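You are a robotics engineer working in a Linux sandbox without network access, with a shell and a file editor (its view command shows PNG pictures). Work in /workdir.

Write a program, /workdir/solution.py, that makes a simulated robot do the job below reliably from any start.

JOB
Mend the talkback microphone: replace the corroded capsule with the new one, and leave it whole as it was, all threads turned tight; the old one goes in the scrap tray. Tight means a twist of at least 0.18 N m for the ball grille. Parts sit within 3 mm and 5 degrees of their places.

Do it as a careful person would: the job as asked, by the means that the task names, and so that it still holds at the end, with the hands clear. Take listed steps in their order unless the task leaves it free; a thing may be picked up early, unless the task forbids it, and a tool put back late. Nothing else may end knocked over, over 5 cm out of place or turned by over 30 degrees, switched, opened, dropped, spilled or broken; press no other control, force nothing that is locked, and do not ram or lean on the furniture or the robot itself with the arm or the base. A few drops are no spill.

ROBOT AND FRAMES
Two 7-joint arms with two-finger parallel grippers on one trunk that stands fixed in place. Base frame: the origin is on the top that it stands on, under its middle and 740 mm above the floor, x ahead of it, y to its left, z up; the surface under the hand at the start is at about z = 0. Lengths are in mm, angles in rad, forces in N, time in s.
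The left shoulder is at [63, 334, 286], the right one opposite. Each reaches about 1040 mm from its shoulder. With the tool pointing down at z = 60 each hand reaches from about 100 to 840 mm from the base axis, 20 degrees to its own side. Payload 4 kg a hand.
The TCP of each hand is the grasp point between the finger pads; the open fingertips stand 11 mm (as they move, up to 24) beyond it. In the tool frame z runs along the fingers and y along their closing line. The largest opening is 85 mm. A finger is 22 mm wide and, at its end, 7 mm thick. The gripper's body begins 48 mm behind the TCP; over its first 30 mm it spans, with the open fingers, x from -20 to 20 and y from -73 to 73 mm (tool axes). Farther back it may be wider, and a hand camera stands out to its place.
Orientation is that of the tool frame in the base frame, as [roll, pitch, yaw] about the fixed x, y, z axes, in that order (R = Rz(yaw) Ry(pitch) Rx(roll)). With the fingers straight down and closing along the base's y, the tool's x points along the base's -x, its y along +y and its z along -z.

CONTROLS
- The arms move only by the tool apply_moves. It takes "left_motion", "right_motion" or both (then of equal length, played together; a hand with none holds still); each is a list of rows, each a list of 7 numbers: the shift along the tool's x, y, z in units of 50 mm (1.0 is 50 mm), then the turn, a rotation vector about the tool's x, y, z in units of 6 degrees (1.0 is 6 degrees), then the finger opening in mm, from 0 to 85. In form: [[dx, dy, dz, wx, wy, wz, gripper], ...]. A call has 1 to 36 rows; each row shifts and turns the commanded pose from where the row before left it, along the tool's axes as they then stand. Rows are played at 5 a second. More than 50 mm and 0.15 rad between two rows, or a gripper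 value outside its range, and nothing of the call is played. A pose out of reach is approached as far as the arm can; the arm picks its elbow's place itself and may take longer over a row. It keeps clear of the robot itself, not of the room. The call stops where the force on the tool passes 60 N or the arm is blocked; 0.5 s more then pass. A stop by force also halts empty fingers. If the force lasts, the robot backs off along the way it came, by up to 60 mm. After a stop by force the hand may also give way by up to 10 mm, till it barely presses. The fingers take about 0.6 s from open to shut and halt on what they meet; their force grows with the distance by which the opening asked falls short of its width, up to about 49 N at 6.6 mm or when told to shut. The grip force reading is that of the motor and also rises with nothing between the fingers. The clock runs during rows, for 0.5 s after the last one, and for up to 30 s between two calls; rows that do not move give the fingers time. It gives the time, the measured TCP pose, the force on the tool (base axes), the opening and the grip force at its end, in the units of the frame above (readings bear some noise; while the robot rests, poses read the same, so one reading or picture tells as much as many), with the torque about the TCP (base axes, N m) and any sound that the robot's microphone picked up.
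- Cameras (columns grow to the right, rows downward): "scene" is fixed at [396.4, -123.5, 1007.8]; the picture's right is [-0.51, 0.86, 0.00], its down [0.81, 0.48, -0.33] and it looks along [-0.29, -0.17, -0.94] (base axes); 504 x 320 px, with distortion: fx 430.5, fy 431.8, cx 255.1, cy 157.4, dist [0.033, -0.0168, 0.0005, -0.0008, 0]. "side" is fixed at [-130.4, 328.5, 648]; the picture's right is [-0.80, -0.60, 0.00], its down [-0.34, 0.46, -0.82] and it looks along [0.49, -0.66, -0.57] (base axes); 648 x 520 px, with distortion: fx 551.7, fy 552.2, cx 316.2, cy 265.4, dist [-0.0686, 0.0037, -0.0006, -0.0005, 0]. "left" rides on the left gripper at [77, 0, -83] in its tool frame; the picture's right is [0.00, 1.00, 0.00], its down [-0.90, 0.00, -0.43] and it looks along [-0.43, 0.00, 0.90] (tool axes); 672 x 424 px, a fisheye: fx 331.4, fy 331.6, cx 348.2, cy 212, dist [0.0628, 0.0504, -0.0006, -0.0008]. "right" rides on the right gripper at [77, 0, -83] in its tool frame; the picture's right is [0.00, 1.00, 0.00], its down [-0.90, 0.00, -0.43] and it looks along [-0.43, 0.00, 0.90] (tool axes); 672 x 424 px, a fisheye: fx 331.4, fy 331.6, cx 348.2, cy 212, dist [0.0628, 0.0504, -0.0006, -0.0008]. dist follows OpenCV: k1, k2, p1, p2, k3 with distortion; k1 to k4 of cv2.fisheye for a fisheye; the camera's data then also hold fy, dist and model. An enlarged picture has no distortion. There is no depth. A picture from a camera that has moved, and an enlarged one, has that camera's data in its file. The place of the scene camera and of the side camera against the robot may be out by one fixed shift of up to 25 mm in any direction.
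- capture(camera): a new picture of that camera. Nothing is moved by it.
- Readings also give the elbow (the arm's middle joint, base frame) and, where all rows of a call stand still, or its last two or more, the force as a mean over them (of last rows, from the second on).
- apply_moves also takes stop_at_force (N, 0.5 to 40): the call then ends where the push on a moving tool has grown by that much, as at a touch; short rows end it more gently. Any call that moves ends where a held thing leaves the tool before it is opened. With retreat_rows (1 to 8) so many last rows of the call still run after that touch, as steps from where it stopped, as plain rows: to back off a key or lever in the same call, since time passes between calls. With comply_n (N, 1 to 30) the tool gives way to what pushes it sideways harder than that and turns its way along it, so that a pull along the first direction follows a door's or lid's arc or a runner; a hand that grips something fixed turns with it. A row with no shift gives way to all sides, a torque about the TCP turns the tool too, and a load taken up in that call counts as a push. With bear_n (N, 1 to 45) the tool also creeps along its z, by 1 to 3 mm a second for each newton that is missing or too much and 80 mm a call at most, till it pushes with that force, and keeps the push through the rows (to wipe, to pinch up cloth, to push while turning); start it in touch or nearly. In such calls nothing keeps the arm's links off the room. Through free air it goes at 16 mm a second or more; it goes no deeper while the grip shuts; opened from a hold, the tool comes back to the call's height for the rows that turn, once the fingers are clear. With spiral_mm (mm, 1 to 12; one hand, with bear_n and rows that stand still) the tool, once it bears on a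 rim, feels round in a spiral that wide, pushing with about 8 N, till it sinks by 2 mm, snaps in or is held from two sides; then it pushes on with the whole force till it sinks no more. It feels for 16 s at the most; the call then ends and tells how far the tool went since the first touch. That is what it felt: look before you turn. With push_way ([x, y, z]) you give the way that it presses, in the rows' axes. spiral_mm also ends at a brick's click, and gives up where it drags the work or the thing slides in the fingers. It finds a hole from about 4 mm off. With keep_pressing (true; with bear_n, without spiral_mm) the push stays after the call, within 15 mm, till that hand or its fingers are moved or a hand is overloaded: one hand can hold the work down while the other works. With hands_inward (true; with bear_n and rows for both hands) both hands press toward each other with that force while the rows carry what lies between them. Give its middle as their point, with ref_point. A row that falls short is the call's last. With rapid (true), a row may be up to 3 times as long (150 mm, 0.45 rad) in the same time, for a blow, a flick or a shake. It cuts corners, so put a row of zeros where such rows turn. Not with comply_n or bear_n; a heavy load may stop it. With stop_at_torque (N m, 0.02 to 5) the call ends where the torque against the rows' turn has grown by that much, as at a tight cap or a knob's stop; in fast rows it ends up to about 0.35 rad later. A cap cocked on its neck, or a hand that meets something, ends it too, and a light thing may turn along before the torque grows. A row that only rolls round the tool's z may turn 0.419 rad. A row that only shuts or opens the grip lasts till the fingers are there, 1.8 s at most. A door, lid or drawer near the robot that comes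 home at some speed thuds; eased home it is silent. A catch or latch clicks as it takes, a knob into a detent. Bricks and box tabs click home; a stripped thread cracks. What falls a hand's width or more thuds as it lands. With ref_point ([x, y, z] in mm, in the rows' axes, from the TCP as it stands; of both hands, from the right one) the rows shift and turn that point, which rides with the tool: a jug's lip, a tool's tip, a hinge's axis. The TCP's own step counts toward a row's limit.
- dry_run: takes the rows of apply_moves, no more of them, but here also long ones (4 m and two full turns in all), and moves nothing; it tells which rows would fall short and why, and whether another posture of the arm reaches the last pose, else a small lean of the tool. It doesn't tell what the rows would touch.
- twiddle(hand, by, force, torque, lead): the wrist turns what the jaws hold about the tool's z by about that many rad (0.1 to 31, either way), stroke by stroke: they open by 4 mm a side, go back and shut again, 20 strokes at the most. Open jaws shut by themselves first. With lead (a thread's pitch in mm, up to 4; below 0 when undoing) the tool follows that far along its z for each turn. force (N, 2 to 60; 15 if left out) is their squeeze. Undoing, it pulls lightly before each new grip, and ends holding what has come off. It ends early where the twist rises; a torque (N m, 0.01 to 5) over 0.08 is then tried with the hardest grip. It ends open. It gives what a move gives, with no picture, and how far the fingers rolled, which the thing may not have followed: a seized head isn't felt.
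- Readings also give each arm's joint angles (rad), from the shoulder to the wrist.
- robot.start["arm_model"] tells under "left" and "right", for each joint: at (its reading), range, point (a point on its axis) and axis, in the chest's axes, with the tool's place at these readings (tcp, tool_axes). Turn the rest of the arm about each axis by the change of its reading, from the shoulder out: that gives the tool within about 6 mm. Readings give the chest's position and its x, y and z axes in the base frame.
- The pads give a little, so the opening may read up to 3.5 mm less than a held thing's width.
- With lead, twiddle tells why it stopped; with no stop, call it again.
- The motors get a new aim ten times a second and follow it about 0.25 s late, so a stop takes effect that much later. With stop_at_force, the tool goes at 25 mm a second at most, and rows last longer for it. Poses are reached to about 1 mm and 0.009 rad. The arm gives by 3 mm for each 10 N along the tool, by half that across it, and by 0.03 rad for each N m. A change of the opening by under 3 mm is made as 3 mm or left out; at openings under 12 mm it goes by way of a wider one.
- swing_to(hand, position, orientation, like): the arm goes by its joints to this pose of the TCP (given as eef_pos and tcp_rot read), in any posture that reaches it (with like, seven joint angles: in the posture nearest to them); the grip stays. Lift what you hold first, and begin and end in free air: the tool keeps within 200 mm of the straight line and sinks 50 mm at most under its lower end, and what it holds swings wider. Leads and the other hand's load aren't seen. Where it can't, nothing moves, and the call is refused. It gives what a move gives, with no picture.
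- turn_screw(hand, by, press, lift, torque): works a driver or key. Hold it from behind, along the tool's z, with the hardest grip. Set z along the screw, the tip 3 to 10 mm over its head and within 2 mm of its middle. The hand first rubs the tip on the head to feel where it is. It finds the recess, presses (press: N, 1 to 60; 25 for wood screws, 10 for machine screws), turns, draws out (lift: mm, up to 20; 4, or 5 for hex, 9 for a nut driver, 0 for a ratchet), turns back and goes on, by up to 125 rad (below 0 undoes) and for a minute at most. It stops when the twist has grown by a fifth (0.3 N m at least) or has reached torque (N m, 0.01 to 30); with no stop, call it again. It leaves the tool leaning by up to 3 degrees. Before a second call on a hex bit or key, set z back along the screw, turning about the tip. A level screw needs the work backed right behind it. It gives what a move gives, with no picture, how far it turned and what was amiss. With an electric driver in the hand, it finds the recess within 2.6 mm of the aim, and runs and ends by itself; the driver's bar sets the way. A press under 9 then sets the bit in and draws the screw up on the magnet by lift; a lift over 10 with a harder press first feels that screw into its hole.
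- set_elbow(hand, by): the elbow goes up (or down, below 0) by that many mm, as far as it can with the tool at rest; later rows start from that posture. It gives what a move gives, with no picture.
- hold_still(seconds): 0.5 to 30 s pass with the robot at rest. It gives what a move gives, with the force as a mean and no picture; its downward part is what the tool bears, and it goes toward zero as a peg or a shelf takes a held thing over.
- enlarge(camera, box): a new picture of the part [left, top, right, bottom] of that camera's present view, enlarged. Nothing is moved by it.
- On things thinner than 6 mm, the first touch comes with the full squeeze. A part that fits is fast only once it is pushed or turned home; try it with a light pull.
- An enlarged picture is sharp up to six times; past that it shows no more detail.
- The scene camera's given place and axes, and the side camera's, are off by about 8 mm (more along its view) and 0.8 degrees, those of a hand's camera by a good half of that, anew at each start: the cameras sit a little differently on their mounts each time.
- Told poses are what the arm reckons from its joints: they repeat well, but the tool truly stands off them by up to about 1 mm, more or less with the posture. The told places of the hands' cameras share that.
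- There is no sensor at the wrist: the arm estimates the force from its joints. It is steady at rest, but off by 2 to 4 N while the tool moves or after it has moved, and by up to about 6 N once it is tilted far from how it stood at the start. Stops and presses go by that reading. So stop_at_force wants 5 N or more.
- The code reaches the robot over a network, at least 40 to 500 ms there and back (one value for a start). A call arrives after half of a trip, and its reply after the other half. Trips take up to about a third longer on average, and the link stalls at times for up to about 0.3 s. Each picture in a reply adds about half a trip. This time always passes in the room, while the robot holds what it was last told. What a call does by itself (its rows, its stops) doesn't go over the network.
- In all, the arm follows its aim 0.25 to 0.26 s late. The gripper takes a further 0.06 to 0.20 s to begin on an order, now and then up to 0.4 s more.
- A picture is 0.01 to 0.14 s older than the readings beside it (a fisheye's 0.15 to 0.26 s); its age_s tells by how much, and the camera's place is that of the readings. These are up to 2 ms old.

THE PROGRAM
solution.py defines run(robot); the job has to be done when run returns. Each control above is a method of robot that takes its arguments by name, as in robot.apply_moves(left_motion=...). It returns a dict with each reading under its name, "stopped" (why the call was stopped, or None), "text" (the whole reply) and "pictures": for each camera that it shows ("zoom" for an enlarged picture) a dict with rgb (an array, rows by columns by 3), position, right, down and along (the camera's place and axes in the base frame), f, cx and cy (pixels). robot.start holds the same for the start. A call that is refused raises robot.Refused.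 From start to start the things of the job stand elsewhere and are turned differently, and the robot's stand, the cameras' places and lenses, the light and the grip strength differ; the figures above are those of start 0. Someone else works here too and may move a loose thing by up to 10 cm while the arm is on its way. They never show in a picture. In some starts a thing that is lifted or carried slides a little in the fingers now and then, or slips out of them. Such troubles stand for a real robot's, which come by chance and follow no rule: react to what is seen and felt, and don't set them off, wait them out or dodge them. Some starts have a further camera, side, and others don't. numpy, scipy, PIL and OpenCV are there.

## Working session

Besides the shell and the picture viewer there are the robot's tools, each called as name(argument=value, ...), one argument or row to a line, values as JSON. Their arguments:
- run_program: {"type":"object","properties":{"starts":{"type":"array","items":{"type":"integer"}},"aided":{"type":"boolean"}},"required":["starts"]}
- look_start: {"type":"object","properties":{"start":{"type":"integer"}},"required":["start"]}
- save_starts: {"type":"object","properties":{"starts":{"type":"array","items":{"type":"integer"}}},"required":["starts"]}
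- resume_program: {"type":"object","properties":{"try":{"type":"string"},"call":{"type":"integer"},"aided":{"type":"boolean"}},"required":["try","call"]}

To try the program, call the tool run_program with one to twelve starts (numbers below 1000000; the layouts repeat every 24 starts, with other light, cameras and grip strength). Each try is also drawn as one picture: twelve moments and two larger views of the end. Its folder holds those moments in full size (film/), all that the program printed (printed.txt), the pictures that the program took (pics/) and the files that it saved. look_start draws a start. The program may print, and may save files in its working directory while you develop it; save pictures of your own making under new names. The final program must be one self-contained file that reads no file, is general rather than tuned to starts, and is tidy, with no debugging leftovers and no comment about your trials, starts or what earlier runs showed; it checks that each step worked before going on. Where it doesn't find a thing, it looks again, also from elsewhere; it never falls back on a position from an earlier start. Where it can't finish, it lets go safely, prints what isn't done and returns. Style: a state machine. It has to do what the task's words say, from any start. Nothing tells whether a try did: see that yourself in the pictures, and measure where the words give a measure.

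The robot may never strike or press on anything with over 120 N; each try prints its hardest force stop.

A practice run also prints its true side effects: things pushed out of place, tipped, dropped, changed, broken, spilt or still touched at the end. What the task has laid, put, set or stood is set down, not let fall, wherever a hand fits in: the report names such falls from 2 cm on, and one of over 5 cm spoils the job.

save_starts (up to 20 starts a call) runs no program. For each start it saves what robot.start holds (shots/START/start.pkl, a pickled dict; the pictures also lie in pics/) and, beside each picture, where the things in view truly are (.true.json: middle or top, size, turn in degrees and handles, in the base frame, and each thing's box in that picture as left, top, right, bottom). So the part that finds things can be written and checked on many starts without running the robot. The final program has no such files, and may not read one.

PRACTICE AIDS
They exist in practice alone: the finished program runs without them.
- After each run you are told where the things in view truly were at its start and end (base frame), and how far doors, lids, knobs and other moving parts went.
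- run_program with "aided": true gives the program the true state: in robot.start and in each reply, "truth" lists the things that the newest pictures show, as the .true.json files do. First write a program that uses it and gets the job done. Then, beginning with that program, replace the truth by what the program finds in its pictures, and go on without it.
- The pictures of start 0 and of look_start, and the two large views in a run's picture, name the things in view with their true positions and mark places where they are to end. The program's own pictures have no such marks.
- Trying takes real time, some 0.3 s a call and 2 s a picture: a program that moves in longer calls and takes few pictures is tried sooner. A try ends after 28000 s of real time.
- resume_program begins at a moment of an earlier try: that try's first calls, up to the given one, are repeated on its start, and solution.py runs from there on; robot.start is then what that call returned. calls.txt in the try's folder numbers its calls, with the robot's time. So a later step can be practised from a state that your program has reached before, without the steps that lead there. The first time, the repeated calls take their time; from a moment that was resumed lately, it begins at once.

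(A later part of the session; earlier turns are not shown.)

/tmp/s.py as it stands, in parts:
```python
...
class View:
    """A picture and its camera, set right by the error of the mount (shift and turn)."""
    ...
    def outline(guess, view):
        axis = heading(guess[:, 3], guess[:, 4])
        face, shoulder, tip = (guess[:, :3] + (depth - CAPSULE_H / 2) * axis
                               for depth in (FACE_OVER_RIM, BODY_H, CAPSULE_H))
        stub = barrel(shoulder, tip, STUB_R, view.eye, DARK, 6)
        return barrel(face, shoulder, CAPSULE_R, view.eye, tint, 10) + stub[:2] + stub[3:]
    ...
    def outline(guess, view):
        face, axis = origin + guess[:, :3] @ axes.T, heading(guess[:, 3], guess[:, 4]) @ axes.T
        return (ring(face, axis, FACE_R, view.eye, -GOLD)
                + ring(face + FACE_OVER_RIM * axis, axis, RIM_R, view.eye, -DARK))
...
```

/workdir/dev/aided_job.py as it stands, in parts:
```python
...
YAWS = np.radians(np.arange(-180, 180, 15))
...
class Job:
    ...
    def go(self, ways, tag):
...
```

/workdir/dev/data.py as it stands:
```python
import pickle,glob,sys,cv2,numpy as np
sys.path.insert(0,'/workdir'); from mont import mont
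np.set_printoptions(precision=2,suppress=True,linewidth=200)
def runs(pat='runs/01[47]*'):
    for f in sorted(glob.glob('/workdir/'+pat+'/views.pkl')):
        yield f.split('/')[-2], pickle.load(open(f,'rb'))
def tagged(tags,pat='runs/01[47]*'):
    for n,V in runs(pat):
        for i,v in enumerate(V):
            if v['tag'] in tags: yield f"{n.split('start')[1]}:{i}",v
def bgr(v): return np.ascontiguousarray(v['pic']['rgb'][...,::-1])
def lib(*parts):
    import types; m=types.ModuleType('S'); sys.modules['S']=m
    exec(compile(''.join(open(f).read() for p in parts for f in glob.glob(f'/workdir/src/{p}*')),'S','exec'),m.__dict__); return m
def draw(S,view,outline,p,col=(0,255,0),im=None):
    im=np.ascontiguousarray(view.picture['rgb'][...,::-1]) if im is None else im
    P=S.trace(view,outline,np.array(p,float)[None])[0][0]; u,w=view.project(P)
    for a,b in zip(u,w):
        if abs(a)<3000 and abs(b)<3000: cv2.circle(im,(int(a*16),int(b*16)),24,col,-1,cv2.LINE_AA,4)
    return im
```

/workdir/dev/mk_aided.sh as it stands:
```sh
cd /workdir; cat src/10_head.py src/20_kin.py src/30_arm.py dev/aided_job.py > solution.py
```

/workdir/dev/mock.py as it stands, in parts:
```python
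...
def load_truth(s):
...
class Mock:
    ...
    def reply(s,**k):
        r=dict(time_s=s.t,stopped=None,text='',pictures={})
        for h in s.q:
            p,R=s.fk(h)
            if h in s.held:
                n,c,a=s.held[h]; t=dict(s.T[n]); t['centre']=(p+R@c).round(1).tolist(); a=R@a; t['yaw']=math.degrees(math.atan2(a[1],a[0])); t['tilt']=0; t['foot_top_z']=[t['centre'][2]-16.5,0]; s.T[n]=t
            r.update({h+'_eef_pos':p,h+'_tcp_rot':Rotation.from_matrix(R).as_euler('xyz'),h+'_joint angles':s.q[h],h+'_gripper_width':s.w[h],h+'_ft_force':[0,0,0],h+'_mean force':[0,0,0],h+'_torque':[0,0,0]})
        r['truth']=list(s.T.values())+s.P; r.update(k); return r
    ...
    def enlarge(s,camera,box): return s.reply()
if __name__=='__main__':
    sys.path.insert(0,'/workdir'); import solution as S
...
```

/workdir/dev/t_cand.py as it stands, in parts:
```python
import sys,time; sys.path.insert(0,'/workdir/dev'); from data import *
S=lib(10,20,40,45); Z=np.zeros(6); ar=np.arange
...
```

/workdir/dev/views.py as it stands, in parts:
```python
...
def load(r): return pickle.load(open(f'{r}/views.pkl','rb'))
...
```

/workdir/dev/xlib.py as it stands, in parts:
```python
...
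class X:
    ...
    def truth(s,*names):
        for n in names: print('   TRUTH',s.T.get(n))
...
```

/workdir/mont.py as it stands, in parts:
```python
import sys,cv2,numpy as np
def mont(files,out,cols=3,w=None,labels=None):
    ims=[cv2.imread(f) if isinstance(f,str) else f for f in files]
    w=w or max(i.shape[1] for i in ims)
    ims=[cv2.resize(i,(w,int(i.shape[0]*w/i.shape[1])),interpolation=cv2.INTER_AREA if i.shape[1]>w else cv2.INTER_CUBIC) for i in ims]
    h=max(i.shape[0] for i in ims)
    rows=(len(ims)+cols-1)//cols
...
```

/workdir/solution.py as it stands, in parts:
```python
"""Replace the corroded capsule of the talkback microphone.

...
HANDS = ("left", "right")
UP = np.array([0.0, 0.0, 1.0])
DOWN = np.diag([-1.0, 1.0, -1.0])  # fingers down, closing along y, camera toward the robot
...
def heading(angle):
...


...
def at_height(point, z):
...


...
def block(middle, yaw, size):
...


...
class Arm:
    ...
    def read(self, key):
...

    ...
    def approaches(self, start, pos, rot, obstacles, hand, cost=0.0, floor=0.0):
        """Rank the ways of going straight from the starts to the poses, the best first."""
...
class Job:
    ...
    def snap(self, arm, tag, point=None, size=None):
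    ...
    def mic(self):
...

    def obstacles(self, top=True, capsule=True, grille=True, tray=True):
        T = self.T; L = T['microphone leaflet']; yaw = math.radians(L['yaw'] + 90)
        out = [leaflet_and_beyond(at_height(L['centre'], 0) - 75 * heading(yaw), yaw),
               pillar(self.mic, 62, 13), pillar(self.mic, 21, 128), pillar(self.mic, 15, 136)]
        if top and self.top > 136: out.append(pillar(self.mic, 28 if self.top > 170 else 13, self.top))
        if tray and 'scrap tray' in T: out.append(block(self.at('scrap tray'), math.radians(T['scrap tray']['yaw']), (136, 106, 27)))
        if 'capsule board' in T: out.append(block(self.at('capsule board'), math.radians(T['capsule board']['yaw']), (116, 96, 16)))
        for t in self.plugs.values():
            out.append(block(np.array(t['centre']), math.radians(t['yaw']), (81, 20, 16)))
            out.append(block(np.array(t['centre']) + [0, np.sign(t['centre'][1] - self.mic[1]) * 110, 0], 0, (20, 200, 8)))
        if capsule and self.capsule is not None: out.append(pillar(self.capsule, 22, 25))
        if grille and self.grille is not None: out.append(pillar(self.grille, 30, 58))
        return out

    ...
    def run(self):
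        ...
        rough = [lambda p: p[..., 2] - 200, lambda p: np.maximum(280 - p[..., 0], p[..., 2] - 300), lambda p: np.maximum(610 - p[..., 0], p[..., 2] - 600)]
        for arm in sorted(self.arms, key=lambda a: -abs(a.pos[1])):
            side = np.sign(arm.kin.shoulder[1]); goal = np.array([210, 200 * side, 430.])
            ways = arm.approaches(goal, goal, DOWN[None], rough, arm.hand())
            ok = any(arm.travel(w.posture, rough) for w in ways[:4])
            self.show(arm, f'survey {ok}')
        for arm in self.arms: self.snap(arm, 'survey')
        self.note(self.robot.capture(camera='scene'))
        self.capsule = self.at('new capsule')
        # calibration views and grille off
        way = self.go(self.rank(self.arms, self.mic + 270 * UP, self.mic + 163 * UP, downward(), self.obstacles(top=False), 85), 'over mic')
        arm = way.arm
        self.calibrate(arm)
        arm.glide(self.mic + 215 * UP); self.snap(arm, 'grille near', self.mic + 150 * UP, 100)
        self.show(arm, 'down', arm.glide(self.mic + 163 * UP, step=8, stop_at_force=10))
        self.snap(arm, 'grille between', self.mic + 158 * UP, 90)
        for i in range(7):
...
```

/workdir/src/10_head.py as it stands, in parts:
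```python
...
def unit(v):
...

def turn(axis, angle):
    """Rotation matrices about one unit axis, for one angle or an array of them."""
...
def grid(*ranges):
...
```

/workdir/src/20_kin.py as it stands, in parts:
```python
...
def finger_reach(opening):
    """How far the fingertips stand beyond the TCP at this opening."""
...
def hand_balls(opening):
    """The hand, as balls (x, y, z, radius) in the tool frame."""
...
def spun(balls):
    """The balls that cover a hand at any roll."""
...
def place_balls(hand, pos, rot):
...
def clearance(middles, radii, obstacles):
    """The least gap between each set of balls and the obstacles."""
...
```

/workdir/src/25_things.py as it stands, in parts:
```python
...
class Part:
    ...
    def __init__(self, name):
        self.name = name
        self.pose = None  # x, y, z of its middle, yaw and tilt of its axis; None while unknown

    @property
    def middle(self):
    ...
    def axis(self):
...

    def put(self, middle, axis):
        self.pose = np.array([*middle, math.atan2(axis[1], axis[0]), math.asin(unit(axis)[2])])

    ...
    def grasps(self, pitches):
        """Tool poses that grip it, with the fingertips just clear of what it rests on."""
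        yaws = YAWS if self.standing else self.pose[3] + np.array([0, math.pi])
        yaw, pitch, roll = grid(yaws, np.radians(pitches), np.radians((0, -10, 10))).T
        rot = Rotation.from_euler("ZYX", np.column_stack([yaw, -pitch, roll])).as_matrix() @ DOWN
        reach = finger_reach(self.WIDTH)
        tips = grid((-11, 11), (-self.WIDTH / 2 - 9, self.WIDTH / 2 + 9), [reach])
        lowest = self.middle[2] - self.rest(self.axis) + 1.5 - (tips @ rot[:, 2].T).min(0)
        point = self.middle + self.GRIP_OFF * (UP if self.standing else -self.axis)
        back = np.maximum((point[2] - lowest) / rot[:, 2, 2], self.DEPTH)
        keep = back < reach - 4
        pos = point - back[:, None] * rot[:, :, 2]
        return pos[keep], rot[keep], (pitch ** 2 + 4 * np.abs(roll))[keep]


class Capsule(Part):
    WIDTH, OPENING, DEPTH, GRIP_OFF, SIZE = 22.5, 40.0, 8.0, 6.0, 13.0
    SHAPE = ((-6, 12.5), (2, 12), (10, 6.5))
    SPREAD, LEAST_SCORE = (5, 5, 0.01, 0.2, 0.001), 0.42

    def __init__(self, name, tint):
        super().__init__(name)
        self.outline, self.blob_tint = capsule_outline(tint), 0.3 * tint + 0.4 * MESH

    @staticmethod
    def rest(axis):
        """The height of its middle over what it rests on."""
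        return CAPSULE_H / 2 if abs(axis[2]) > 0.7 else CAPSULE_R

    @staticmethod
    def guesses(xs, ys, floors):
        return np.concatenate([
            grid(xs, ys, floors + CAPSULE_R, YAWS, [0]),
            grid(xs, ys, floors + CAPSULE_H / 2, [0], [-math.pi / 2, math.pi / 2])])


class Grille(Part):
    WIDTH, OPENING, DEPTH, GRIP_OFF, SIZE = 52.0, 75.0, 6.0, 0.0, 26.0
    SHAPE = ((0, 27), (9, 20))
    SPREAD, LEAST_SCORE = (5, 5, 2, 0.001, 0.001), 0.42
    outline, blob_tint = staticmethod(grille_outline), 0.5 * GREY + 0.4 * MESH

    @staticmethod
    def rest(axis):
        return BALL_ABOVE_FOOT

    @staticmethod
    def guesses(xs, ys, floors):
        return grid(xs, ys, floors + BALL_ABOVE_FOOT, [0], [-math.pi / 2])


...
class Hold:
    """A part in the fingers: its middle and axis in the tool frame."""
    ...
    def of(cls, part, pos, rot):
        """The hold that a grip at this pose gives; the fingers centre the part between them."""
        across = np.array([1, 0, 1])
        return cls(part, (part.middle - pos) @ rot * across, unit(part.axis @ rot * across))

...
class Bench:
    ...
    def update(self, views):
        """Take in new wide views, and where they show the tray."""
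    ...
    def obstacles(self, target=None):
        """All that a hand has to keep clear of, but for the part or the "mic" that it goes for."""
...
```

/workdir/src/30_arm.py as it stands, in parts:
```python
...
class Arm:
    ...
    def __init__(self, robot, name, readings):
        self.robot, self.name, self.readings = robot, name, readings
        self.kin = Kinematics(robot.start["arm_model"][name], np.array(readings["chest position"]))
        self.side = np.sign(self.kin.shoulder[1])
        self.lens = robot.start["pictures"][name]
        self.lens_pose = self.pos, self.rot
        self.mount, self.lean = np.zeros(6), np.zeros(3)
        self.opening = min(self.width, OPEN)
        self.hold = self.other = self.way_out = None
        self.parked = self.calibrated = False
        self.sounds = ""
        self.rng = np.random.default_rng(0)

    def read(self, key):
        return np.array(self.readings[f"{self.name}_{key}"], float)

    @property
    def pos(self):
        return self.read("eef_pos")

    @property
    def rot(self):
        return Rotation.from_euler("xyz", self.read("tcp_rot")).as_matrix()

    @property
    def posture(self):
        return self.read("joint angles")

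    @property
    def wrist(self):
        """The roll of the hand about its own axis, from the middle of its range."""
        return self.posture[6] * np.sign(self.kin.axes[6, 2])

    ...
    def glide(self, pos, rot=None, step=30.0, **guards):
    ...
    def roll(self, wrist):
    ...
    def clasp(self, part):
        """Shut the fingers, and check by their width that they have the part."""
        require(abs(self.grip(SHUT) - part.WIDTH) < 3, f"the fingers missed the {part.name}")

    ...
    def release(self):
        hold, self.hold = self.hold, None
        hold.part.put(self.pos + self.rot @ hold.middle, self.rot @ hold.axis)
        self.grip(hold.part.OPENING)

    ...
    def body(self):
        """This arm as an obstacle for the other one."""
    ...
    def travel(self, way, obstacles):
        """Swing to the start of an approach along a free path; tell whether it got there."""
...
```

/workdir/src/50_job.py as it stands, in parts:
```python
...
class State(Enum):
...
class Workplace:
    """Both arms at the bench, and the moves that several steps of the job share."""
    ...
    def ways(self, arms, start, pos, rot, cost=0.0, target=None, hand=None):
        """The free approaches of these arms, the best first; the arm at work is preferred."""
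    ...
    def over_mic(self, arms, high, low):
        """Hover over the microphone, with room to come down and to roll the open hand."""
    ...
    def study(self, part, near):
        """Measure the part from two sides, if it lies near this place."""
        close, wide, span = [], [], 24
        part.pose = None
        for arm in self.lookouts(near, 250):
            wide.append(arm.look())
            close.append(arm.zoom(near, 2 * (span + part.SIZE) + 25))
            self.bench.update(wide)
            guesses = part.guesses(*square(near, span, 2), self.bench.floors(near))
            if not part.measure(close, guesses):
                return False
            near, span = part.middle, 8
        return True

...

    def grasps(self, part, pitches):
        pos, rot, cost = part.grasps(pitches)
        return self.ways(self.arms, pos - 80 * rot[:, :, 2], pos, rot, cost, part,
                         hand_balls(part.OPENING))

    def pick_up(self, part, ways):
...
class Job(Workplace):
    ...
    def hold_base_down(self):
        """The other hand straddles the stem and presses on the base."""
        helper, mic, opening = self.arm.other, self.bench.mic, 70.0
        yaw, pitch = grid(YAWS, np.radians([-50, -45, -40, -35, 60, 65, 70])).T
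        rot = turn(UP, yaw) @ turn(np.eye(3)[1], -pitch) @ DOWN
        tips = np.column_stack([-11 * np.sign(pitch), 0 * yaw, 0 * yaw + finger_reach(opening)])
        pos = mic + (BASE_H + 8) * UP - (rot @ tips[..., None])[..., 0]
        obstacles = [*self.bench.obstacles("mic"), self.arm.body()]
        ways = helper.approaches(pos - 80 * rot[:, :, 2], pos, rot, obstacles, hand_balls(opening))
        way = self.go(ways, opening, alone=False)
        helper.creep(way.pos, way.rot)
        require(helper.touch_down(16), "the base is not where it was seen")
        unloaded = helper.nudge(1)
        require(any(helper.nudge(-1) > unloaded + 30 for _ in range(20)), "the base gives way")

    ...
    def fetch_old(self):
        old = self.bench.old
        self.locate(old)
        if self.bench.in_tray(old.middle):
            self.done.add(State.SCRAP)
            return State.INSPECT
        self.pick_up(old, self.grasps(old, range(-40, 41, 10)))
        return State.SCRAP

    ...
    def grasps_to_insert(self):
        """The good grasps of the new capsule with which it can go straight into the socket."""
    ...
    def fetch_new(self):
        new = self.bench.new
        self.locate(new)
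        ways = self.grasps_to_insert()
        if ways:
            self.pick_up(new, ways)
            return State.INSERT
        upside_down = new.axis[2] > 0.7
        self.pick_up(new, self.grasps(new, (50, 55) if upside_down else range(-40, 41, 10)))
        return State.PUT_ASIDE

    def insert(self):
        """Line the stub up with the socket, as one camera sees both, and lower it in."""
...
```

```bash
cd /workdir; df -h /workdir | tail -1; cat > dev/spy.py <<'E'


# ================================================================ development only: logging
import pickle, sys, time, traceback
np.set_printoptions(precision=2, suppress=True, linewidth=250)
CONFIG = dict(resume=None, faults=[], stop=None, hook=None)
#CONFIG#
LOG = open('log.txt', 'w'); SEEN = open('seen.pkl', 'wb'); SNAP = open('snaps.pkl', 'wb')
G = dict(t=0.0, n=0, state='', truth={}, job=None, pics=0, trail=[])


def say(*a):
    print(f"{G['t']:7.1f} #{G['n']}", *a, file=LOG, flush=True)


def pack(p):
    return dict(p, rgb=cv2.imencode('.png', p['rgb'])[1].tobytes())


def unpack(p):
    return dict(p, rgb=cv2.imdecode(np.frombuffer(p['rgb'], np.uint8), 1))


class Spy:
    def __init__(self, robot):
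        self.real, self.start, self.Refused = robot, robot.start, robot.Refused
        self.note(robot.start)

    def note(self, r):
        for t in r.get('truth') or []:
            if 'centre' not in t or t['name'].endswith('plug'): continue
            old = G['truth'].get(t['name']); G['truth'][t['name']] = t
            if not old or np.abs(np.subtract(old['centre'], t['centre'])).max() > .9 or abs(old.get('tilt', 0) - t.get('tilt', 0)) > 1 or abs(old.get('yaw', 0) - t.get('yaw', 0)) > 1:
                if any(k in t['name'] for k in ('capsule', 'grille', 'micro', 'tray')):
                    say('      truth', t['name'], t['centre'], t.get('yaw'), t.get('tilt'))

    def __getattr__(self, name):
        def call(**k):
            job = G['job']; G['n'] += 1
            r = getattr(self.real, name)(**k); G['t'] = r.get('time_s', G['t'])
            hand = k.get('hand') or k.get('camera') or ('left' if 'left_motion' in k else 'right' if 'right_motion' in k else None)
            if name in ('apply_moves', 'swing_to'):
                rows = np.array(k.get(hand + '_motion', np.zeros((1, 7))))
                what = 'swing' if name == 'swing_to' else f"rows{len(rows)} {rows[:, :3].sum(0) * 50} {np.radians(rows[:, 5].sum() * 6):.2f} g{rows[-1, 6]:.0f}"
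                say(' ', hand[0], what, '->', np.array(r[hand + '_eef_pos']), 'F', np.array(r.get(hand + '_mean force', r[hand + '_ft_force'])), 'Tz', r[hand + '_torque'][2], 'w', r[hand + '_gripper_width'],
                    *(['q', np.array(r[hand + '_joint angles']), 'like', np.abs(np.subtract(r[hand + '_joint angles'], k['like'])).max().round(2)] if name == 'swing_to' else ['q7', r[hand + '_joint angles'][6]]), r['stopped'] or '', r.get('heard') or '')
            self.note(r)
            if name in ('capture', 'enlarge') and hand in HANDS:
                p = r['pictures'].get('zoom') or r['pictures'][hand]; arm = job.arms[HANDS.index(hand)]; G['pics'] += 1; p['id'] = G['pics']
                pickle.dump(dict(id=G['pics'], n=G['n'], state=G['state'], by=sys._getframe(3).f_code.co_name, kind=name, hand=hand, pic=pack(p), pos=arm.pos, rot=arm.rot, mount=arm.mount, truth=dict(G['truth'])), SEEN); SEEN.flush()
            return r
        return call


def logged_fit(views, outline, guesses, reach, spread, count=1, _fit=fit):
    t = time.process_time(); p, s = _fit(views, outline, guesses, reach, spread, count)
    say('    fit', sys._getframe(1).f_code.co_name, outline.__qualname__.split('.')[0], [v.picture.get('id') for v in views], p, f'score {s:.2f} cpu {time.process_time() - t:.1f}')
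    return p, s


fit = logged_fit


def logged_go(self, ways, opening=None, alone=True, _go=Workplace.go):
    say('   go', sys._getframe(1).f_code.co_name, len(ways), [(w.arm.name[0], round(float(w.score), 1)) for w in ways[:3]])
    return _go(self, ways, opening, alone)


Workplace.go = logged_go
ARM_FIELDS = 'mount lean opening way_out parked calibrated sounds lens_pose'.split()


def snapshot(job):
    b = job.bench; parts = [b.grille, b.old, b.new]
    return dict(n=G['n'], state=G['state'], readings={k: v for k, v in job.arm.readings.items() if k != 'pictures'}, arm=job.arm.name,
                arms=[{**{f: getattr(a, f) for f in ARM_FIELDS}, 'lens': pack(a.lens), 'hold': a.hold and (parts.index(a.hold.part), a.hold.middle, a.hold.axis)} for a in job.arms],
                bench={f: getattr(b, f) for f in ('mic', 'tray', 'leaflet', 'mic_top')}, poses=[p.pose for p in parts], views=[(pack(v.picture), v.eye, v.axes) for v in b.views],
                done=[s.name for s in job.done], failed=job.failed and job.failed.name, truth=G['truth'], pics=G['pics'])


def restore(robot, snap):
    robot.start = dict(snap['readings'], pictures={h: unpack(a['lens']) for h, a in zip(HANDS, snap['arms'])})
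    job = Job(robot); b = job.bench; parts = [b.grille, b.old, b.new]
    for a, s in zip(job.arms, snap['arms']):
        for f in ARM_FIELDS: setattr(a, f, s[f])
        a.hold = s['hold'] and Hold(parts[s['hold'][0]], *s['hold'][1:])
    job.arm = job.arms[HANDS.index(snap['arm'])]; b.__dict__.update(snap['bench'])
    for p, pose in zip(parts, snap['poses']): p.pose = pose
    for p, eye, axes in snap['views']:
        v = View(unpack(p), np.zeros(6)); v.eye, v.axes = eye, axes; b.views.append(v)
    job.done = {State[s] for s in snap['done']}; job.failed = snap['failed'] and State[snap['failed']]
    G.update(n=snap['n'], truth=snap['truth'], pics=snap['pics'], t=snap['readings']['time_s'])
    return job


class Halt(BaseException):
    pass


def wrap(state):
    method = getattr(Job, state.name.lower())

    def logged(self):
        if G.get('jump'): return State[G.pop('jump')]
        G['state'] = state.name; G['trail'].append(state.name.lower()); pickle.dump(snapshot(self), SNAP); SNAP.flush(); say('STATE', state.name, 'mic', self.bench.mic)
        if CONFIG['stop'] and CONFIG['stop'](self, state): raise Halt
        try:
            if CONFIG['hook']:
                out = CONFIG['hook'](self, state)
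                if out: return out
            return method(self)
        except Trouble as e:
            say('TROUBLE', e); G['trail'][-1] += '!'; raise
    setattr(Job, state.name.lower(), logged)


for _state in State: wrap(_state)


def run(robot):
    robot = Spy(robot)
    if CONFIG['resume']:
        folder, n = CONFIG['resume']; f = open(f'/workdir/runs/{folder}/snaps.pkl', 'rb')
        while (snap := pickle.load(f))['n'] != n: pass
        job = restore(robot, snap); G['jump'] = snap['state']
    else:
        job = Job(robot)
    G['job'] = job
    try:
        job.run()
    except Halt:
        pass
    except Exception:
        say(traceback.format_exc()); print(traceback.format_exc()[-600:])
    say('END'); print(' '.join(s for s in G['trail'] if s != 'inspect'))
E
cat > dev/mk.sh <<'E'
#!/bin/bash
# dev build: mk.sh [config file]
cd /workdir; python - "$1" <<'P'
import sys,glob
src=''.join(open(f).read() for f in sorted(glob.glob('src/*.py')))
spy=open('dev/spy.py').read().replace('#CONFIG#',open(sys.argv[1]).read() if sys.argv[1] else '')
open('solution.py','w').write(src+spy); compile(src+spy,'s','exec')
P
E
chmod +x dev/mk.sh
cat >> dev/data.py <<'E'
def stream(f):
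    f=open(f,'rb')
    while True:
        try: yield pickle.load(f)
        except EOFError: return
def unpack(p): return dict(p,rgb=cv2.imdecode(np.frombuffer(p['rgb'],np.uint8),1))
def seen(pat,test=lambda v:True):
    for f in sorted(glob.glob('/workdir/runs/'+pat+'/seen.pkl')):
        for v in stream(f):
            if test(v): v['run']=f.split('/')[-2]; v['pic']=unpack(v['pic']); yield v
E
cat > dev/t_plan.py <<'E'
"""Planning checks with a bench filled from the truth."""
import sys,time,math; sys.path.insert(0,'/workdir/dev'); from data import *; from mock import load_truth, Mock
S=lib(10,12,14,20,25,30,50); Z=np.zeros(6); UP=S.UP
def make(s):
    m=Mock(s,S); job=S.Job(m); b=job.bench; T=m.T
    b.mic=S.at_height(T['talkback microphone']['centre'],0); L=T['microphone leaflet']; yaw=math.radians(L['yaw']+90)
    b.leaflet=np.r_[(S.at_height(L['centre'],0)-75*S.heading(yaw))[:2],yaw]; t=T['scrap tray']; b.tray=np.r_[t['centre'][:2],math.radians(t['yaw'])]
    t=T['capsule board']; low=[S.block(np.array(t['centre']),math.radians(t['yaw']),(114,94,14))]
    for t in m.P: low+=[S.block(np.array(t['centre']),math.radians(t['yaw']),(81,20,14)),S.block(np.array(t['centre'])+[0,np.sign(t['centre'][1]-b.mic[1])*110,0],0,(20,200,14))]
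    low.append(lambda p:np.maximum(np.minimum(p[...,0]-20,p[...,1]-b.mic[1]+560),p[...,2]-14))
    b.clutter=lambda known:(lambda p:np.min([o(p) for o in low],0))
    for a in job.arms:
        place=np.array([210,200*a.side,430.]); w=a.approaches(place,place,S.DOWN[None],[S.unexplored],a.hand())[0]; m.q[a.name]=w.posture
    job.arm.readings.update(m.reply()); return m,job
if __name__=='__main__':
  for s in map(int,sys.argv[1:]):
    m,job=make(s); b=job.bench; t=time.time(); c=np.array(m.T['new capsule']['centre']); out=[]
    arm=job.over_mic(job.arms,235,157); out.append(f'mic {b.mic[:2]} {arm.name[0]}')
    b.mic_top=b.mic_top[:0]
    for yaw in range(0,360,45):
        b.new.put(S.at_height(c,11.5),S.heading(math.radians(yaw))); w=job.grasps_to_insert(); g=job.grasps(b.new,range(-40,41,10))
        out.append((f'{w[0].arm.name[0]}{w[0].score:.1f}' if w else '  - ')+'/'+(f'{g[0].score:.1f}' if g else ' - '))
    print(s,c[:2],*out,f'{time.time()-t:.0f}s',flush=True)
E
ls shots; timeout 550 python dev/t_plan.py 0 2 3 4 5 6 7 8 9 10 12 13 14 15 16 17 18 19 20 21 22 23 25 35
```

```text
/dev/vda        252G  2.2G   79G   3% /
0
10
12
13
14
15
16
17
18
19
2
20
21
22
23
24
25
26
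27
28
29
3
30
31
32
33
34
35
4
5
6
7
8
9
0 [192.  -8.] mic [ 255. -250.] l   - /1.8 l3.4/2.5 l4.2/3.5 l5.7/4.6 l3.1/2.0 l5.1/3.8 l5.1/4.1 l3.7/2.8 8s
2 [303. 526.] mic [255. 250.] l l3.2/2.3 l3.5/2.7 l5.1/2.9   - /2.4   - /2.4 l4.1/3.1 l3.3/2.2 l3.2/2.1 4s
3 [197. 270.] mic [255. 150.] l r6.9/4.2 r5.0/3.5 r6.2/3.7 r7.1/4.3 l6.2/4.3 l5.4/3.6 r5.6/3.9   - /5.3 4s
4 [335. 365.] mic [255. 250.] l l4.1/3.3   - /6.0   - /9.8   - / -    - /4.0   - / -    - /9.1 r7.0/5.6 3s
5 [320. 524.] mic [255. 250.] l l3.6/2.3 l3.2/1.9 l4.2/2.7 l4.2/2.9 l2.9/2.0 l2.6/1.8 l3.2/2.0 l4.3/3.2 6s
6 [226. 326.] mic [205. 200.] r   - /4.3 r3.6/2.6   - /1.8 r4.6/2.7   - /4.1   - /5.3 r3.2/2.1   - /4.9 3s
7 [277. 466.] mic [205. 200.] r l6.7/4.6 r4.7/3.8   - /4.0   - /5.2 l7.9/5.4 l7.1/5.6 l5.7/3.8 l6.7/5.3 4s
8 [315. 551.] mic [255. 250.] l l3.6/2.4 l2.9/1.9 l2.6/1.6   - /2.3 l2.9/2.0 l2.6/1.8 l2.8/1.6 l3.1/2.0 4s
9 [179. 463.] mic [255. 250.] l   - /3.1   - /3.9   - /4.9   - /7.6 l4.7/3.9   - / -  l5.9/4.9   - /5.7 4s
10 [247. 312.] mic [205. 200.] r r3.5/2.1 r4.2/2.3   - /2.2 r4.8/1.9   - /2.1 r4.9/2.5 r3.3/2.2 r3.2/2.1 3s
12 [204. 553.] mic [255. 250.] l l4.4/2.7 l4.9/2.3 l3.8/2.0 l3.8/2.5 l3.4/2.6 l2.8/2.1 l2.9/1.9 l3.3/2.2 4s
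13 [319. 559.] mic [255. 250.] l l3.6/2.2 l2.9/1.9 l2.6/1.6 l3.2/2.0 l3.2/2.3 l2.9/2.0 l2.8/1.6 l3.1/1.9 4s
14 [225. 545.] mic [255. 250.] l l4.8/3.3 l5.5/2.9 l3.7/2.1 l4.4/3.1 l4.0/3.3 l3.0/2.3 l2.8/1.9 l3.5/2.5 5s
15 [284. 556.] mic [255. 250.] l l3.8/2.4 l3.4/2.2 l2.8/1.7 l5.4/2.1 l3.3/2.4 l2.8/2.0 l2.8/1.6 l3.1/1.9 4s
16 [241. 551.] mic [255. 250.] l l4.4/2.9 l4.2/2.4 l3.3/1.9 l3.8/2.5 l3.7/2.9 l2.8/2.1 l2.8/1.8 l3.3/2.2 5s
17 [236. 522.] mic [255. 250.] l l4.5/2.4 l5.0/2.2 l5.4/3.6 l4.2/3.3 l2.9/2.2 l2.7/2.0 l3.5/2.6 l5.5/4.4 4s
18 [321. 464.] mic [255. 250.] l l3.8/2.7 l4.1/3.3   - /3.6   - /3.8   - /2.8 l4.7/3.8 l3.7/2.8 l4.9/4.1 2s
19 [320. 464.] mic [255. 250.] l l3.7/2.6 l5.1/4.2   - /5.7   - /3.7   - /2.8 l4.8/4.0 l5.0/4.0 l5.1/4.3 4s
20 [193. 553.] mic [255. 250.] l l4.4/2.7 l5.0/2.4 l3.9/2.0 l3.9/2.5 l3.4/2.7 l2.8/2.1 l2.9/2.0 l3.3/2.3 5s
21 [191. 460.] mic [255. 250.] l   - /3.2   - /3.9 r9.0/4.9   - /7.2 l4.5/3.7   - / -  l5.7/4.8   - /5.7 3s
22 [307. 395.] mic [255. 250.] l   - / -    - / -    - / -    - / -    - / -    - / -    - / -    - / -  1s
23 [294. 544.] mic [255. 250.] l l5.9/3.9 l3.1/1.9 l3.1/2.0 l4.2/3.2 l3.2/2.4 l2.6/1.8 l2.8/1.7 l3.7/2.6 4s
25 [318. 430.] mic [255. 250.] l l3.7/2.4 l4.0/3.2 l5.5/4.0   - /4.2   - /2.6 l4.6/3.6 l5.1/3.9 l4.4/3.6 3s
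35 [319. 366.] mic [255. 250.] l l4.8/2.4 r7.8/4.1   - /5.0   - /4.8   - /2.9   - /4.2   - /5.3 l5.0/4.3 3s
```

```bash
cd /workdir; cat > dev/t_plan2.py <<'E'
import sys; sys.path.insert(0,'/workdir/dev'); from t_plan import *
for s in map(int,sys.argv[1:]):
  for k in (0,1):
    m,job=make(s); b=job.bench; t=time.time()
    try:
        ws=job.ways([job.arms[k]],b.mic+235*UP,b.mic+157*UP,S.turn(UP,S.YAWS)@S.DOWN,target='mic',hand=S.spun(S.hand_balls(85))); arm=job.go(ws).arm
    except S.Trouble as e: print(s,k,e); continue
    for wrist in (-1.5,1.5):
        arm.roll(wrist); arm.glide(b.mic+163*UP); m.w[arm.name]=22.8; arm.readings.update(m.reply()); b.mic_top=b.mic_top[:0]
        helper,mic,opening=arm.other,b.mic,70.
        yaw,pitch=S.grid(S.YAWS,np.radians([-50,-45,-40,-35,60,65,70])).T
        rot=S.turn(UP,yaw)@S.turn(np.eye(3)[1],-pitch)@S.DOWN
        tips=np.column_stack([-11*np.sign(pitch),0*yaw,0*yaw+S.finger_reach(opening)])
        pos=mic+(11+8)*UP-(rot@tips[...,None])[...,0]
        ways=helper.approaches(pos-80*rot[:,:,2],pos,rot,[*b.obstacles('mic'),arm.body()],S.hand_balls(opening))
        q=m.q[helper.name].copy(); ok=[]
        for w in ways[:3]:
            ok.append(helper.travel(w,b.obstacles())); m.q[helper.name]=q; arm.readings.update(m.reply())
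        print(s,b.mic[:2],arm.name,f'{ws[0].score:.1f}',wrist,len(ways),[(round(float(w.score),1),round(np.degrees(yaw[w.index])),round(np.degrees(pitch[w.index]))) for w in ways[:3]],ok, ways and (ways[0].rot[2].round(2),ways[0].pos-mic))
E
python dev/t_plan2.py 0 3 13 6 22; python - <<'E'
import sys; sys.path.insert(0,'/workdir/dev'); from mock import *
T,P=load_truth(22)
for k in T:
    if any(x in k for x in ('caps','micro','tray')): print(T[k])
E
python mont.py v/a.png 2 800 shots/22/pics/000_scene.png shots/22/pics/000_left.png
```

```text
0 [ 255. -250.] left 1.6 -1.5 0 [] [] []
0 [ 255. -250.] left 1.6 1.5 0 [] [] []
0 [ 255. -250.] right 4.1 -1.5 0 [] [] []
0 [ 255. -250.] right 4.1 1.5 0 [] [] []
3 [255. 150.] left 1.8 -1.5 0 [] [] []
3 [255. 150.] left 1.8 1.5 0 [] [] []
3 [255. 150.] right 3.0 -1.5 0 [] [] []
3 [255. 150.] right 3.0 1.5 0 [] [] []
13 [255. 250.] left 2.6 -1.5 0 [] [] []
13 [255. 250.] left 2.6 1.5 0 [] [] []
13 [255. 250.] right 3.1 -1.5 0 [] [] []
13 [255. 250.] right 3.1 1.5 0 [] [] []
6 [205. 200.] left 3.3 -1.5 0 [] [] []
6 [205. 200.] left 3.3 1.5 0 [] [] []
6 [205. 200.] right 3.1 -1.5 0 [] [] []
6 [205. 200.] right 3.1 1.5 0 [] [] []
22 [255. 250.] left 2.6 -1.5 0 [] [] []
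22 [255. 250.] left 2.6 1.5 0 [] [] []
22 [255. 250.] right 3.1 -1.5 0 [] [] []
22 [255. 250.] right 3.1 1.5 0 [] [] []
{'name': 'new capsule', 'centre': [307.0, 395.0, 12.0], 'size': [23.0, 23.0, 33.0], 'yaw': 27.0, 'tilt': 90, 'foot_top_z': [0.0, 23.0], 'box': [403, 435, 424, 462]}
{'name': 'microphone leaflet', 'centre': [428.0, 260.0, 143.0], 'size': [420.0, 145.0, 287.0], 'yaw': -89.0, 'tilt': 0, 'foot_top_z': [0.0, 287.0], 'box': [120, 256, 436, 539]}
{'name': 'scrap tray', 'centre': [193.0, 55.0, 13.0], 'size': [130.0, 100.0, 25.0], 'yaw': -59.0, 'tilt': 0, 'foot_top_z': [0.0, 25.0], 'box': [256, 232, 342, 297]}
{'name': 'capsule board', 'centre': [257.0, 452.0, 7.0], 'size': [110.0, 90.0, 14.0], 'yaw': -71.0, 'tilt': 0, 'foot_top_z': [0.0, 14.0], 'box': [419, 408, 511, 501]}
{'name': 'talkback microphone', 'centre': [255.0, 250.0, 68], 'yaw': 0, 'tilt': 0}
{'name': 'corroded capsule', 'centre': [255.0, 250.0, 145.5]}
```

View /workdir/v/a.png

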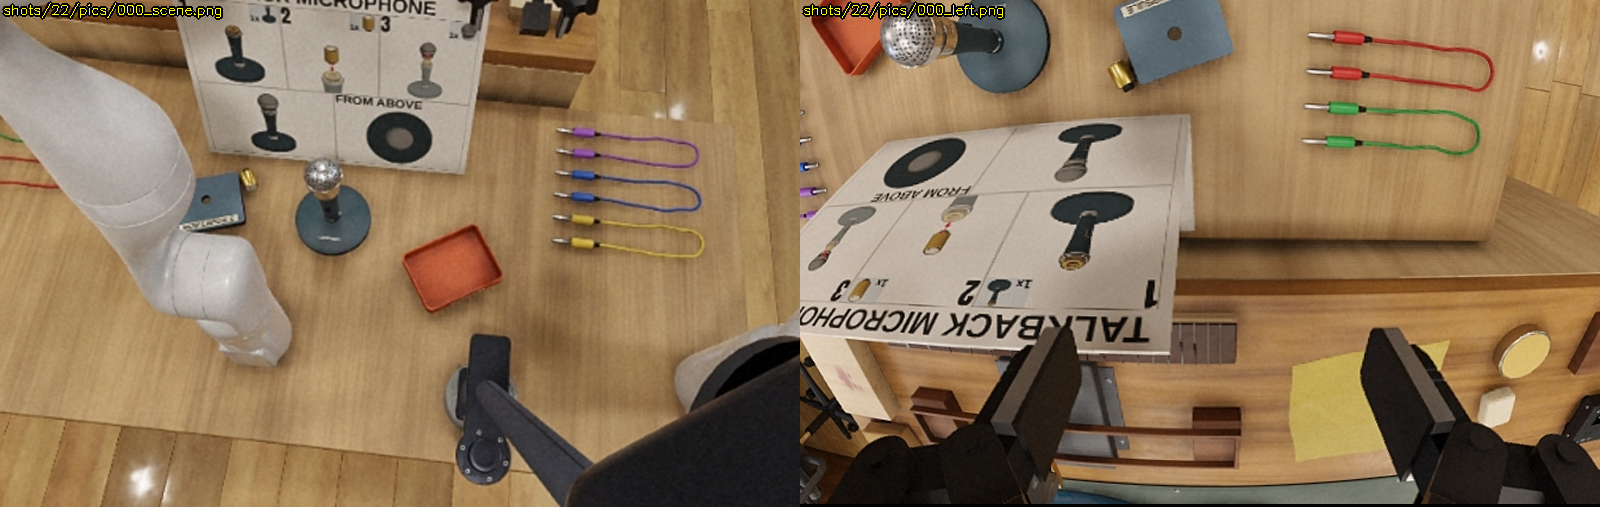

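```bash
cd /workdir; python - <<'E'
def sub(p,*pairs):
    s=open(p).read()
    for a,b in pairs:
        assert a in s,a
        s=s.replace(a,b)
    open(p,'w').write(s)
open('/workdir/dev/ed.py','w').write('''def sub(p,*pairs):
    p='/workdir/'+p; s=open(p).read()
    for a,b in pairs:
        assert a in s,a
        s=s.replace(a,b)
    open(p,'w').write(s)
def cut(p,a,b,new):
    p='/workdir/'+p; s=open(p).read(); i=s.index(a); j=s.index(b,i) if b else len(s)
    open(p,'w').write(s[:i]+new+s[j:])
''')
sub('src/25_things.py',
('''while unknown
''','''while unknown
        self.end_on = False  # whether the fingers are to close along its axis
'''),
('''    def put(self''','''    @property
    def width(self):
        return self.LENGTH if self.end_on else self.WIDTH

    @property
    def opening(self):
        return self.width + self.PLAY

    def put(self'''),
('''        yaws = YAWS if self.standing else self.pose[3] + np.array([0, math.pi])
''','''        yaws = YAWS if self.standing else self.pose[3] + np.radians([0, 180]) + self.end_on * math.pi / 2
'''),
('finger_reach(self.WIDTH)','finger_reach(self.width)'),
('(-self.WIDTH / 2 - 9, self.WIDTH / 2 + 9)','(-self.width / 2 - 9, self.width / 2 + 9)'),
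('''        point = self.middle + self.GRIP_OFF * (UP if self.standing else -self.axis)
''','''        point = self.middle + self.GRIP_OFF * (UP if self.standing else -self.axis) * (not self.end_on)
'''),
('WIDTH, OPENING, DEPTH, GRIP_OFF, SIZE = 22.5, 40.0, 8.0, 6.0, 13.0','WIDTH, LENGTH, PLAY, DEPTH, GRIP_OFF, SIZE = 22.5, CAPSULE_H, 17.0, 8.0, 6.0, 13.0'),
('WIDTH, OPENING, DEPTH, GRIP_OFF, SIZE = 52.0, 75.0, 6.0, 0.0, 26.0','WIDTH, PLAY, DEPTH, GRIP_OFF, SIZE = 52.0, 23.0, 6.0, 0.0, 26.0'),
('''        across = np.array([1, 0, 1])
        return cls(part, (part.middle - pos) @ rot * across, unit(part.axis @ rot * across))''',
'''        axis = part.axis @ rot * ([0, 1, 0] if part.end_on else [1, 0, 1]) + 0.0
        return cls(part, (part.middle - pos) @ rot * [1, 0, 1], unit(axis))'''))
sub('src/30_arm.py',('part.WIDTH) < 3','part.width) < 3'),('hold.part.OPENING','hold.part.opening'))
sub('src/50_job.py',('.OPENING','.opening'),
('[-50, -45, -40, -35, 60, 65, 70]','[35, 40, 45, 50, -60, -65, -70]'),('-11 * np.sign(pitch)','11 * np.sign(pitch)'),
('''    def grasps(self, part, pitches):
        pos, rot, cost = part.grasps(pitches)
        return self.ways(self.arms, pos - 80 * rot[:, :, 2], pos, rot, cost, part,
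                         hand_balls(part.opening))
''','''    def grasps(self, part, pitches, end_on=False):
        part.end_on = end_on
        pos, rot, cost = part.grasps(pitches)
        return self.ways(self.arms, pos - 80 * rot[:, :, 2], pos, rot, cost, part,
                         hand_balls(part.opening))

    def any_grasps(self, capsule):
        """Grasps across the capsule or, where those are cramped, by its two ends."""
        pitches = (-50, -55) if capsule.axis[2] > 0.7 else range(-40, 41, 10)
        choices = [(self.grasps(capsule, pitches, end_on), end_on)
                   for end_on in [False, True][:2 - capsule.standing]]
        ways, capsule.end_on = min(choices, key=lambda c: c[0][0].score + 2 * c[1] if c[0] else math.inf)
        return ways
'''),
('self.grasps(old, range(-40, 41, 10))','self.any_grasps(old)'),
('''        upside_down = new.axis[2] > 0.7
        self.pick_up(new, self.grasps(new, (50, 55) if upside_down else range(-40, 41, 10)))
''','''        self.pick_up(new, self.any_grasps(new))
'''),
('''            part.pose = None
        self.set_down''','''            part.pose, part.end_on = None, abs(arm.hold.axis[1]) > 0.5
        self.set_down'''))
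sub('dev/t_plan2.py',('[-50,-45,-40,-35,60,65,70]','[35,40,45,50,-60,-65,-70]'),('-11*np','11*np'))
sub('dev/t_plan.py',('job.grasps(b.new,range(-40,41,10))','job.any_grasps(b.new)'),("f'{g[0].score:.1f}'","f'{g[0].score:.1f}'+'e'*b.new.end_on"))
E
python dev/t_plan2.py 0 3 13 6 22;python dev/t_plan.py 22 4 9
```

```text
0 [ 255. -250.] left 1.6 -1.5 45 [(4.6, -75, -65), (4.9, -75, -65), (5.0, -75, -65)] [True, True, True] (array([ 0.91,  0.  , -0.42]), array([ 2.66, -9.93, 35.93]))
0 [ 255. -250.] left 1.6 1.5 58 [(4.5, -90, -65), (4.6, -75, -65), (5.0, -75, -65)] [True, True, True] (array([ 0.91,  0.  , -0.42]), array([  0.  , -10.28,  35.93]))
0 [ 255. -250.] right 4.1 -1.5 252 [(4.5, -15, 45), (4.6, 75, -65), (4.6, 75, -65)] [True, True, True] (array([-0.71,  0.  , -0.71]), array([-3.74,  1.  , 38.43]))
0 [ 255. -250.] right 4.1 1.5 252 [(4.5, -15, 45), (4.6, 75, -65), (4.6, -60, 45)] [True, True, True] (array([-0.71,  0.  , -0.71]), array([-3.74,  1.  , 38.43]))
3 [255. 150.] left 1.8 -1.5 103 [(4.5, -15, 45), (4.6, 0, 45), (4.6, -15, 45)] [True, True, True] (array([-0.71,  0.  , -0.71]), array([-3.74,  1.  , 38.43]))
3 [255. 150.] left 1.8 1.5 85 [(4.5, -15, 45), (4.6, 0, 45), (4.6, -15, 45)] [True, False, False] (array([-0.71,  0.  , -0.71]), array([-3.74,  1.  , 38.43]))
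3 [255. 150.] right 3.0 -1.5 26 [(5.5, -75, -65), (5.5, -90, -65), (5.5, -75, -65)] [False, False, False] (array([ 0.91,  0.  , -0.42]), array([ 2.66, -9.93, 35.93]))
3 [255. 150.] right 3.0 1.5 24 [(5.2, -75, -65), (5.3, -75, -65), (5.6, 90, -70)] [False, False, True] (array([ 0.91,  0.  , -0.42]), array([ 2.66, -9.93, 35.93]))
13 [255. 250.] left 2.6 -1.5 181 [(4.5, 15, 45), (4.6, 15, 45), (4.7, 30, 45)] [True, True, True] (array([-0.71,  0.  , -0.71]), array([-3.74, -1.  , 38.43]))
13 [255. 250.] left 2.6 1.5 181 [(4.5, 15, 45), (4.6, 15, 45), (4.7, 30, 45)] [True, True, True] (array([-0.71,  0.  , -0.71]), array([-3.74, -1.  , 38.43]))
13 [255. 250.] right 3.1 -1.5 79 [(4.0, 75, -70), (4.2, 90, -70), (4.4, 75, -70)] [True, True, True] (array([ 0.94,  0.  , -0.34]), array([ 3.03, 11.32, 34.97]))
13 [255. 250.] right 3.1 1.5 104 [(4.0, 75, -70), (4.2, 90, -70), (4.4, 75, -70)] [True, True, True] (array([ 0.94,  0.  , -0.34]), array([ 3.03, 11.32, 34.97]))
6 [205. 200.] left 3.3 -1.5 59 [(4.9, -75, -65), (4.9, -75, -65), (5.0, -75, -65)] [True, True, True] (array([ 0.91,  0.  , -0.42]), array([ 2.66, -9.93, 35.93]))
6 [205. 200.] left 3.3 1.5 77 [(5.0, 0, 50), (5.1, -165, -65), (5.1, -75, -70)] [True, True, True] (array([-0.77,  0.  , -0.64]), array([-5.55,  0.  , 38.02]))
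6 [205. 200.] right 3.1 -1.5 33 [(5.3, 90, -70), (5.8, -165, -70), (5.8, 90, -70)] [True, False, True] (array([ 0.94,  0.  , -0.34]), array([ 0.  , 11.72, 34.97]))
6 [205. 200.] right 3.1 1.5 35 [(5.1, -75, -70), (5.3, 90, -70), (5.4, -75, -65)] [False, True, False] (array([ 0.94,  0.  , -0.34]), array([  3.03, -11.32,  34.97]))
22 [255. 250.] left 2.6 -1.5 244 [(4.5, 105, 45), (4.5, 15, 45), (4.6, -75, -65)] [True, True, True] (array([-0.71,  0.  , -0.71]), array([ 1.  , -3.74, 38.43]))
22 [255. 250.] left 2.6 1.5 244 [(4.5, 105, 45), (4.5, 15, 45), (4.6, -75, -65)] [False, False, True] (array([-0.71,  0.  , -0.71]), array([ 1.  , -3.74, 38.43]))
22 [255. 250.] right 3.1 -1.5 84 [(4.0, 75, -70), (4.2, 90, -70), (4.4, 75, -70)] [True, True, True] (array([ 0.94,  0.  , -0.34]), array([ 3.03, 11.32, 34.97]))
22 [255. 250.] right 3.1 1.5 106 [(4.0, 75, -70), (4.2, 90, -70), (4.4, 75, -70)] [True, True, True] (array([ 0.94,  0.  , -0.34]), array([ 3.03, 11.32, 34.97]))
22 [307. 395.] mic [255. 250.] l   - / -    - / -    - / -    - / -    - / -    - / -    - / -    - / -  2s
4 [335. 365.] mic [255. 250.] l l4.1/3.3   - /6.0   - /3.4e   - / -    - /4.0   - / -    - /3.4e r7.0/5.6 3s
9 [179. 463.] mic [255. 250.] l   - /3.1   - /3.9   - /4.8   - /7.5 l4.7/3.9   - /11.2 l5.7/4.7   - /5.7 5s
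```

```bash
cd /workdir; cat > /tmp/d.py <<'E'
import sys; sys.path.insert(0,'/workdir/dev'); from t_plan import *
m,job=make(22); b=job.bench; b.mic_top=b.mic_top[:0]
b.new.put(np.array([307,395,11.5]),S.heading(math.radians(27))); b.new.end_on=True
pos,rot,cost=b.new.grasps(range(-40,41,20)); hand=S.hand_balls(b.new.opening)
for p,r in zip(pos,rot):
    print(r[:,2],r[:,0],p,[S.clearance(S.place_balls(hand,p[None],r[None]),hand[:,3],[o])[0].round(1).item() for o in b.obstacles(b.new)])
print(len(job.grasps(b.new,range(-40,41,10),True)))
E
python /tmp/d.py
```

```text
[ 0.16 -0.3  -0.94] [ 0.43 -0.84  0.34] [304.39 400.13  27.32] [13.7, 57.6, 81.9, 164.5, 2.2]
[ 0.  0. -1.] [ 0.45 -0.89  0.  ] [307.   395.    24.98] [5.9, 44.0, 51.2, 153.4, 4.4]
[ 0.15  0.08 -0.98] [ 0.45 -0.89  0.  ] [304.24 393.6   29.05] [15.7, 39.9, 26.4, 134.4, 4.4]
[-0.15 -0.08 -0.98] [ 0.45 -0.89  0.  ] [309.76 396.4   29.05] [-2.0, 49.3, 79.5, 170.1, 4.4]
[-0.16  0.3  -0.94] [ 0.43 -0.84 -0.34] [309.61 389.87  27.32] [-3.9, 32.0, 39.7, 151.3, 4.9]
[-0.16  0.3  -0.94] [-0.43  0.84  0.34] [309.61 389.87  27.32] [-1.3, 32.0, 51.7, 151.3, 4.9]
[ 0.  0. -1.] [-0.45  0.89  0.  ] [307.   395.    24.98] [5.9, 44.0, 79.6, 153.4, 4.4]
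[-0.15 -0.08 -0.98] [-0.45  0.89  0.  ] [309.76 396.4   29.05] [-2.0, 49.3, 89.0, 170.1, 4.4]
[ 0.15  0.08 -0.98] [-0.45  0.89  0.  ] [304.24 393.6   29.05] [15.7, 39.9, 64.2, 141.3, 4.4]
[ 0.16 -0.3  -0.94] [-0.43  0.84 -0.34] [304.39 400.13  27.32] [13.7, 57.6, 98.6, 164.5, 2.2]
160
```

```bash
cd /workdir; dev/mk.sh
```

```text
(no output)
```

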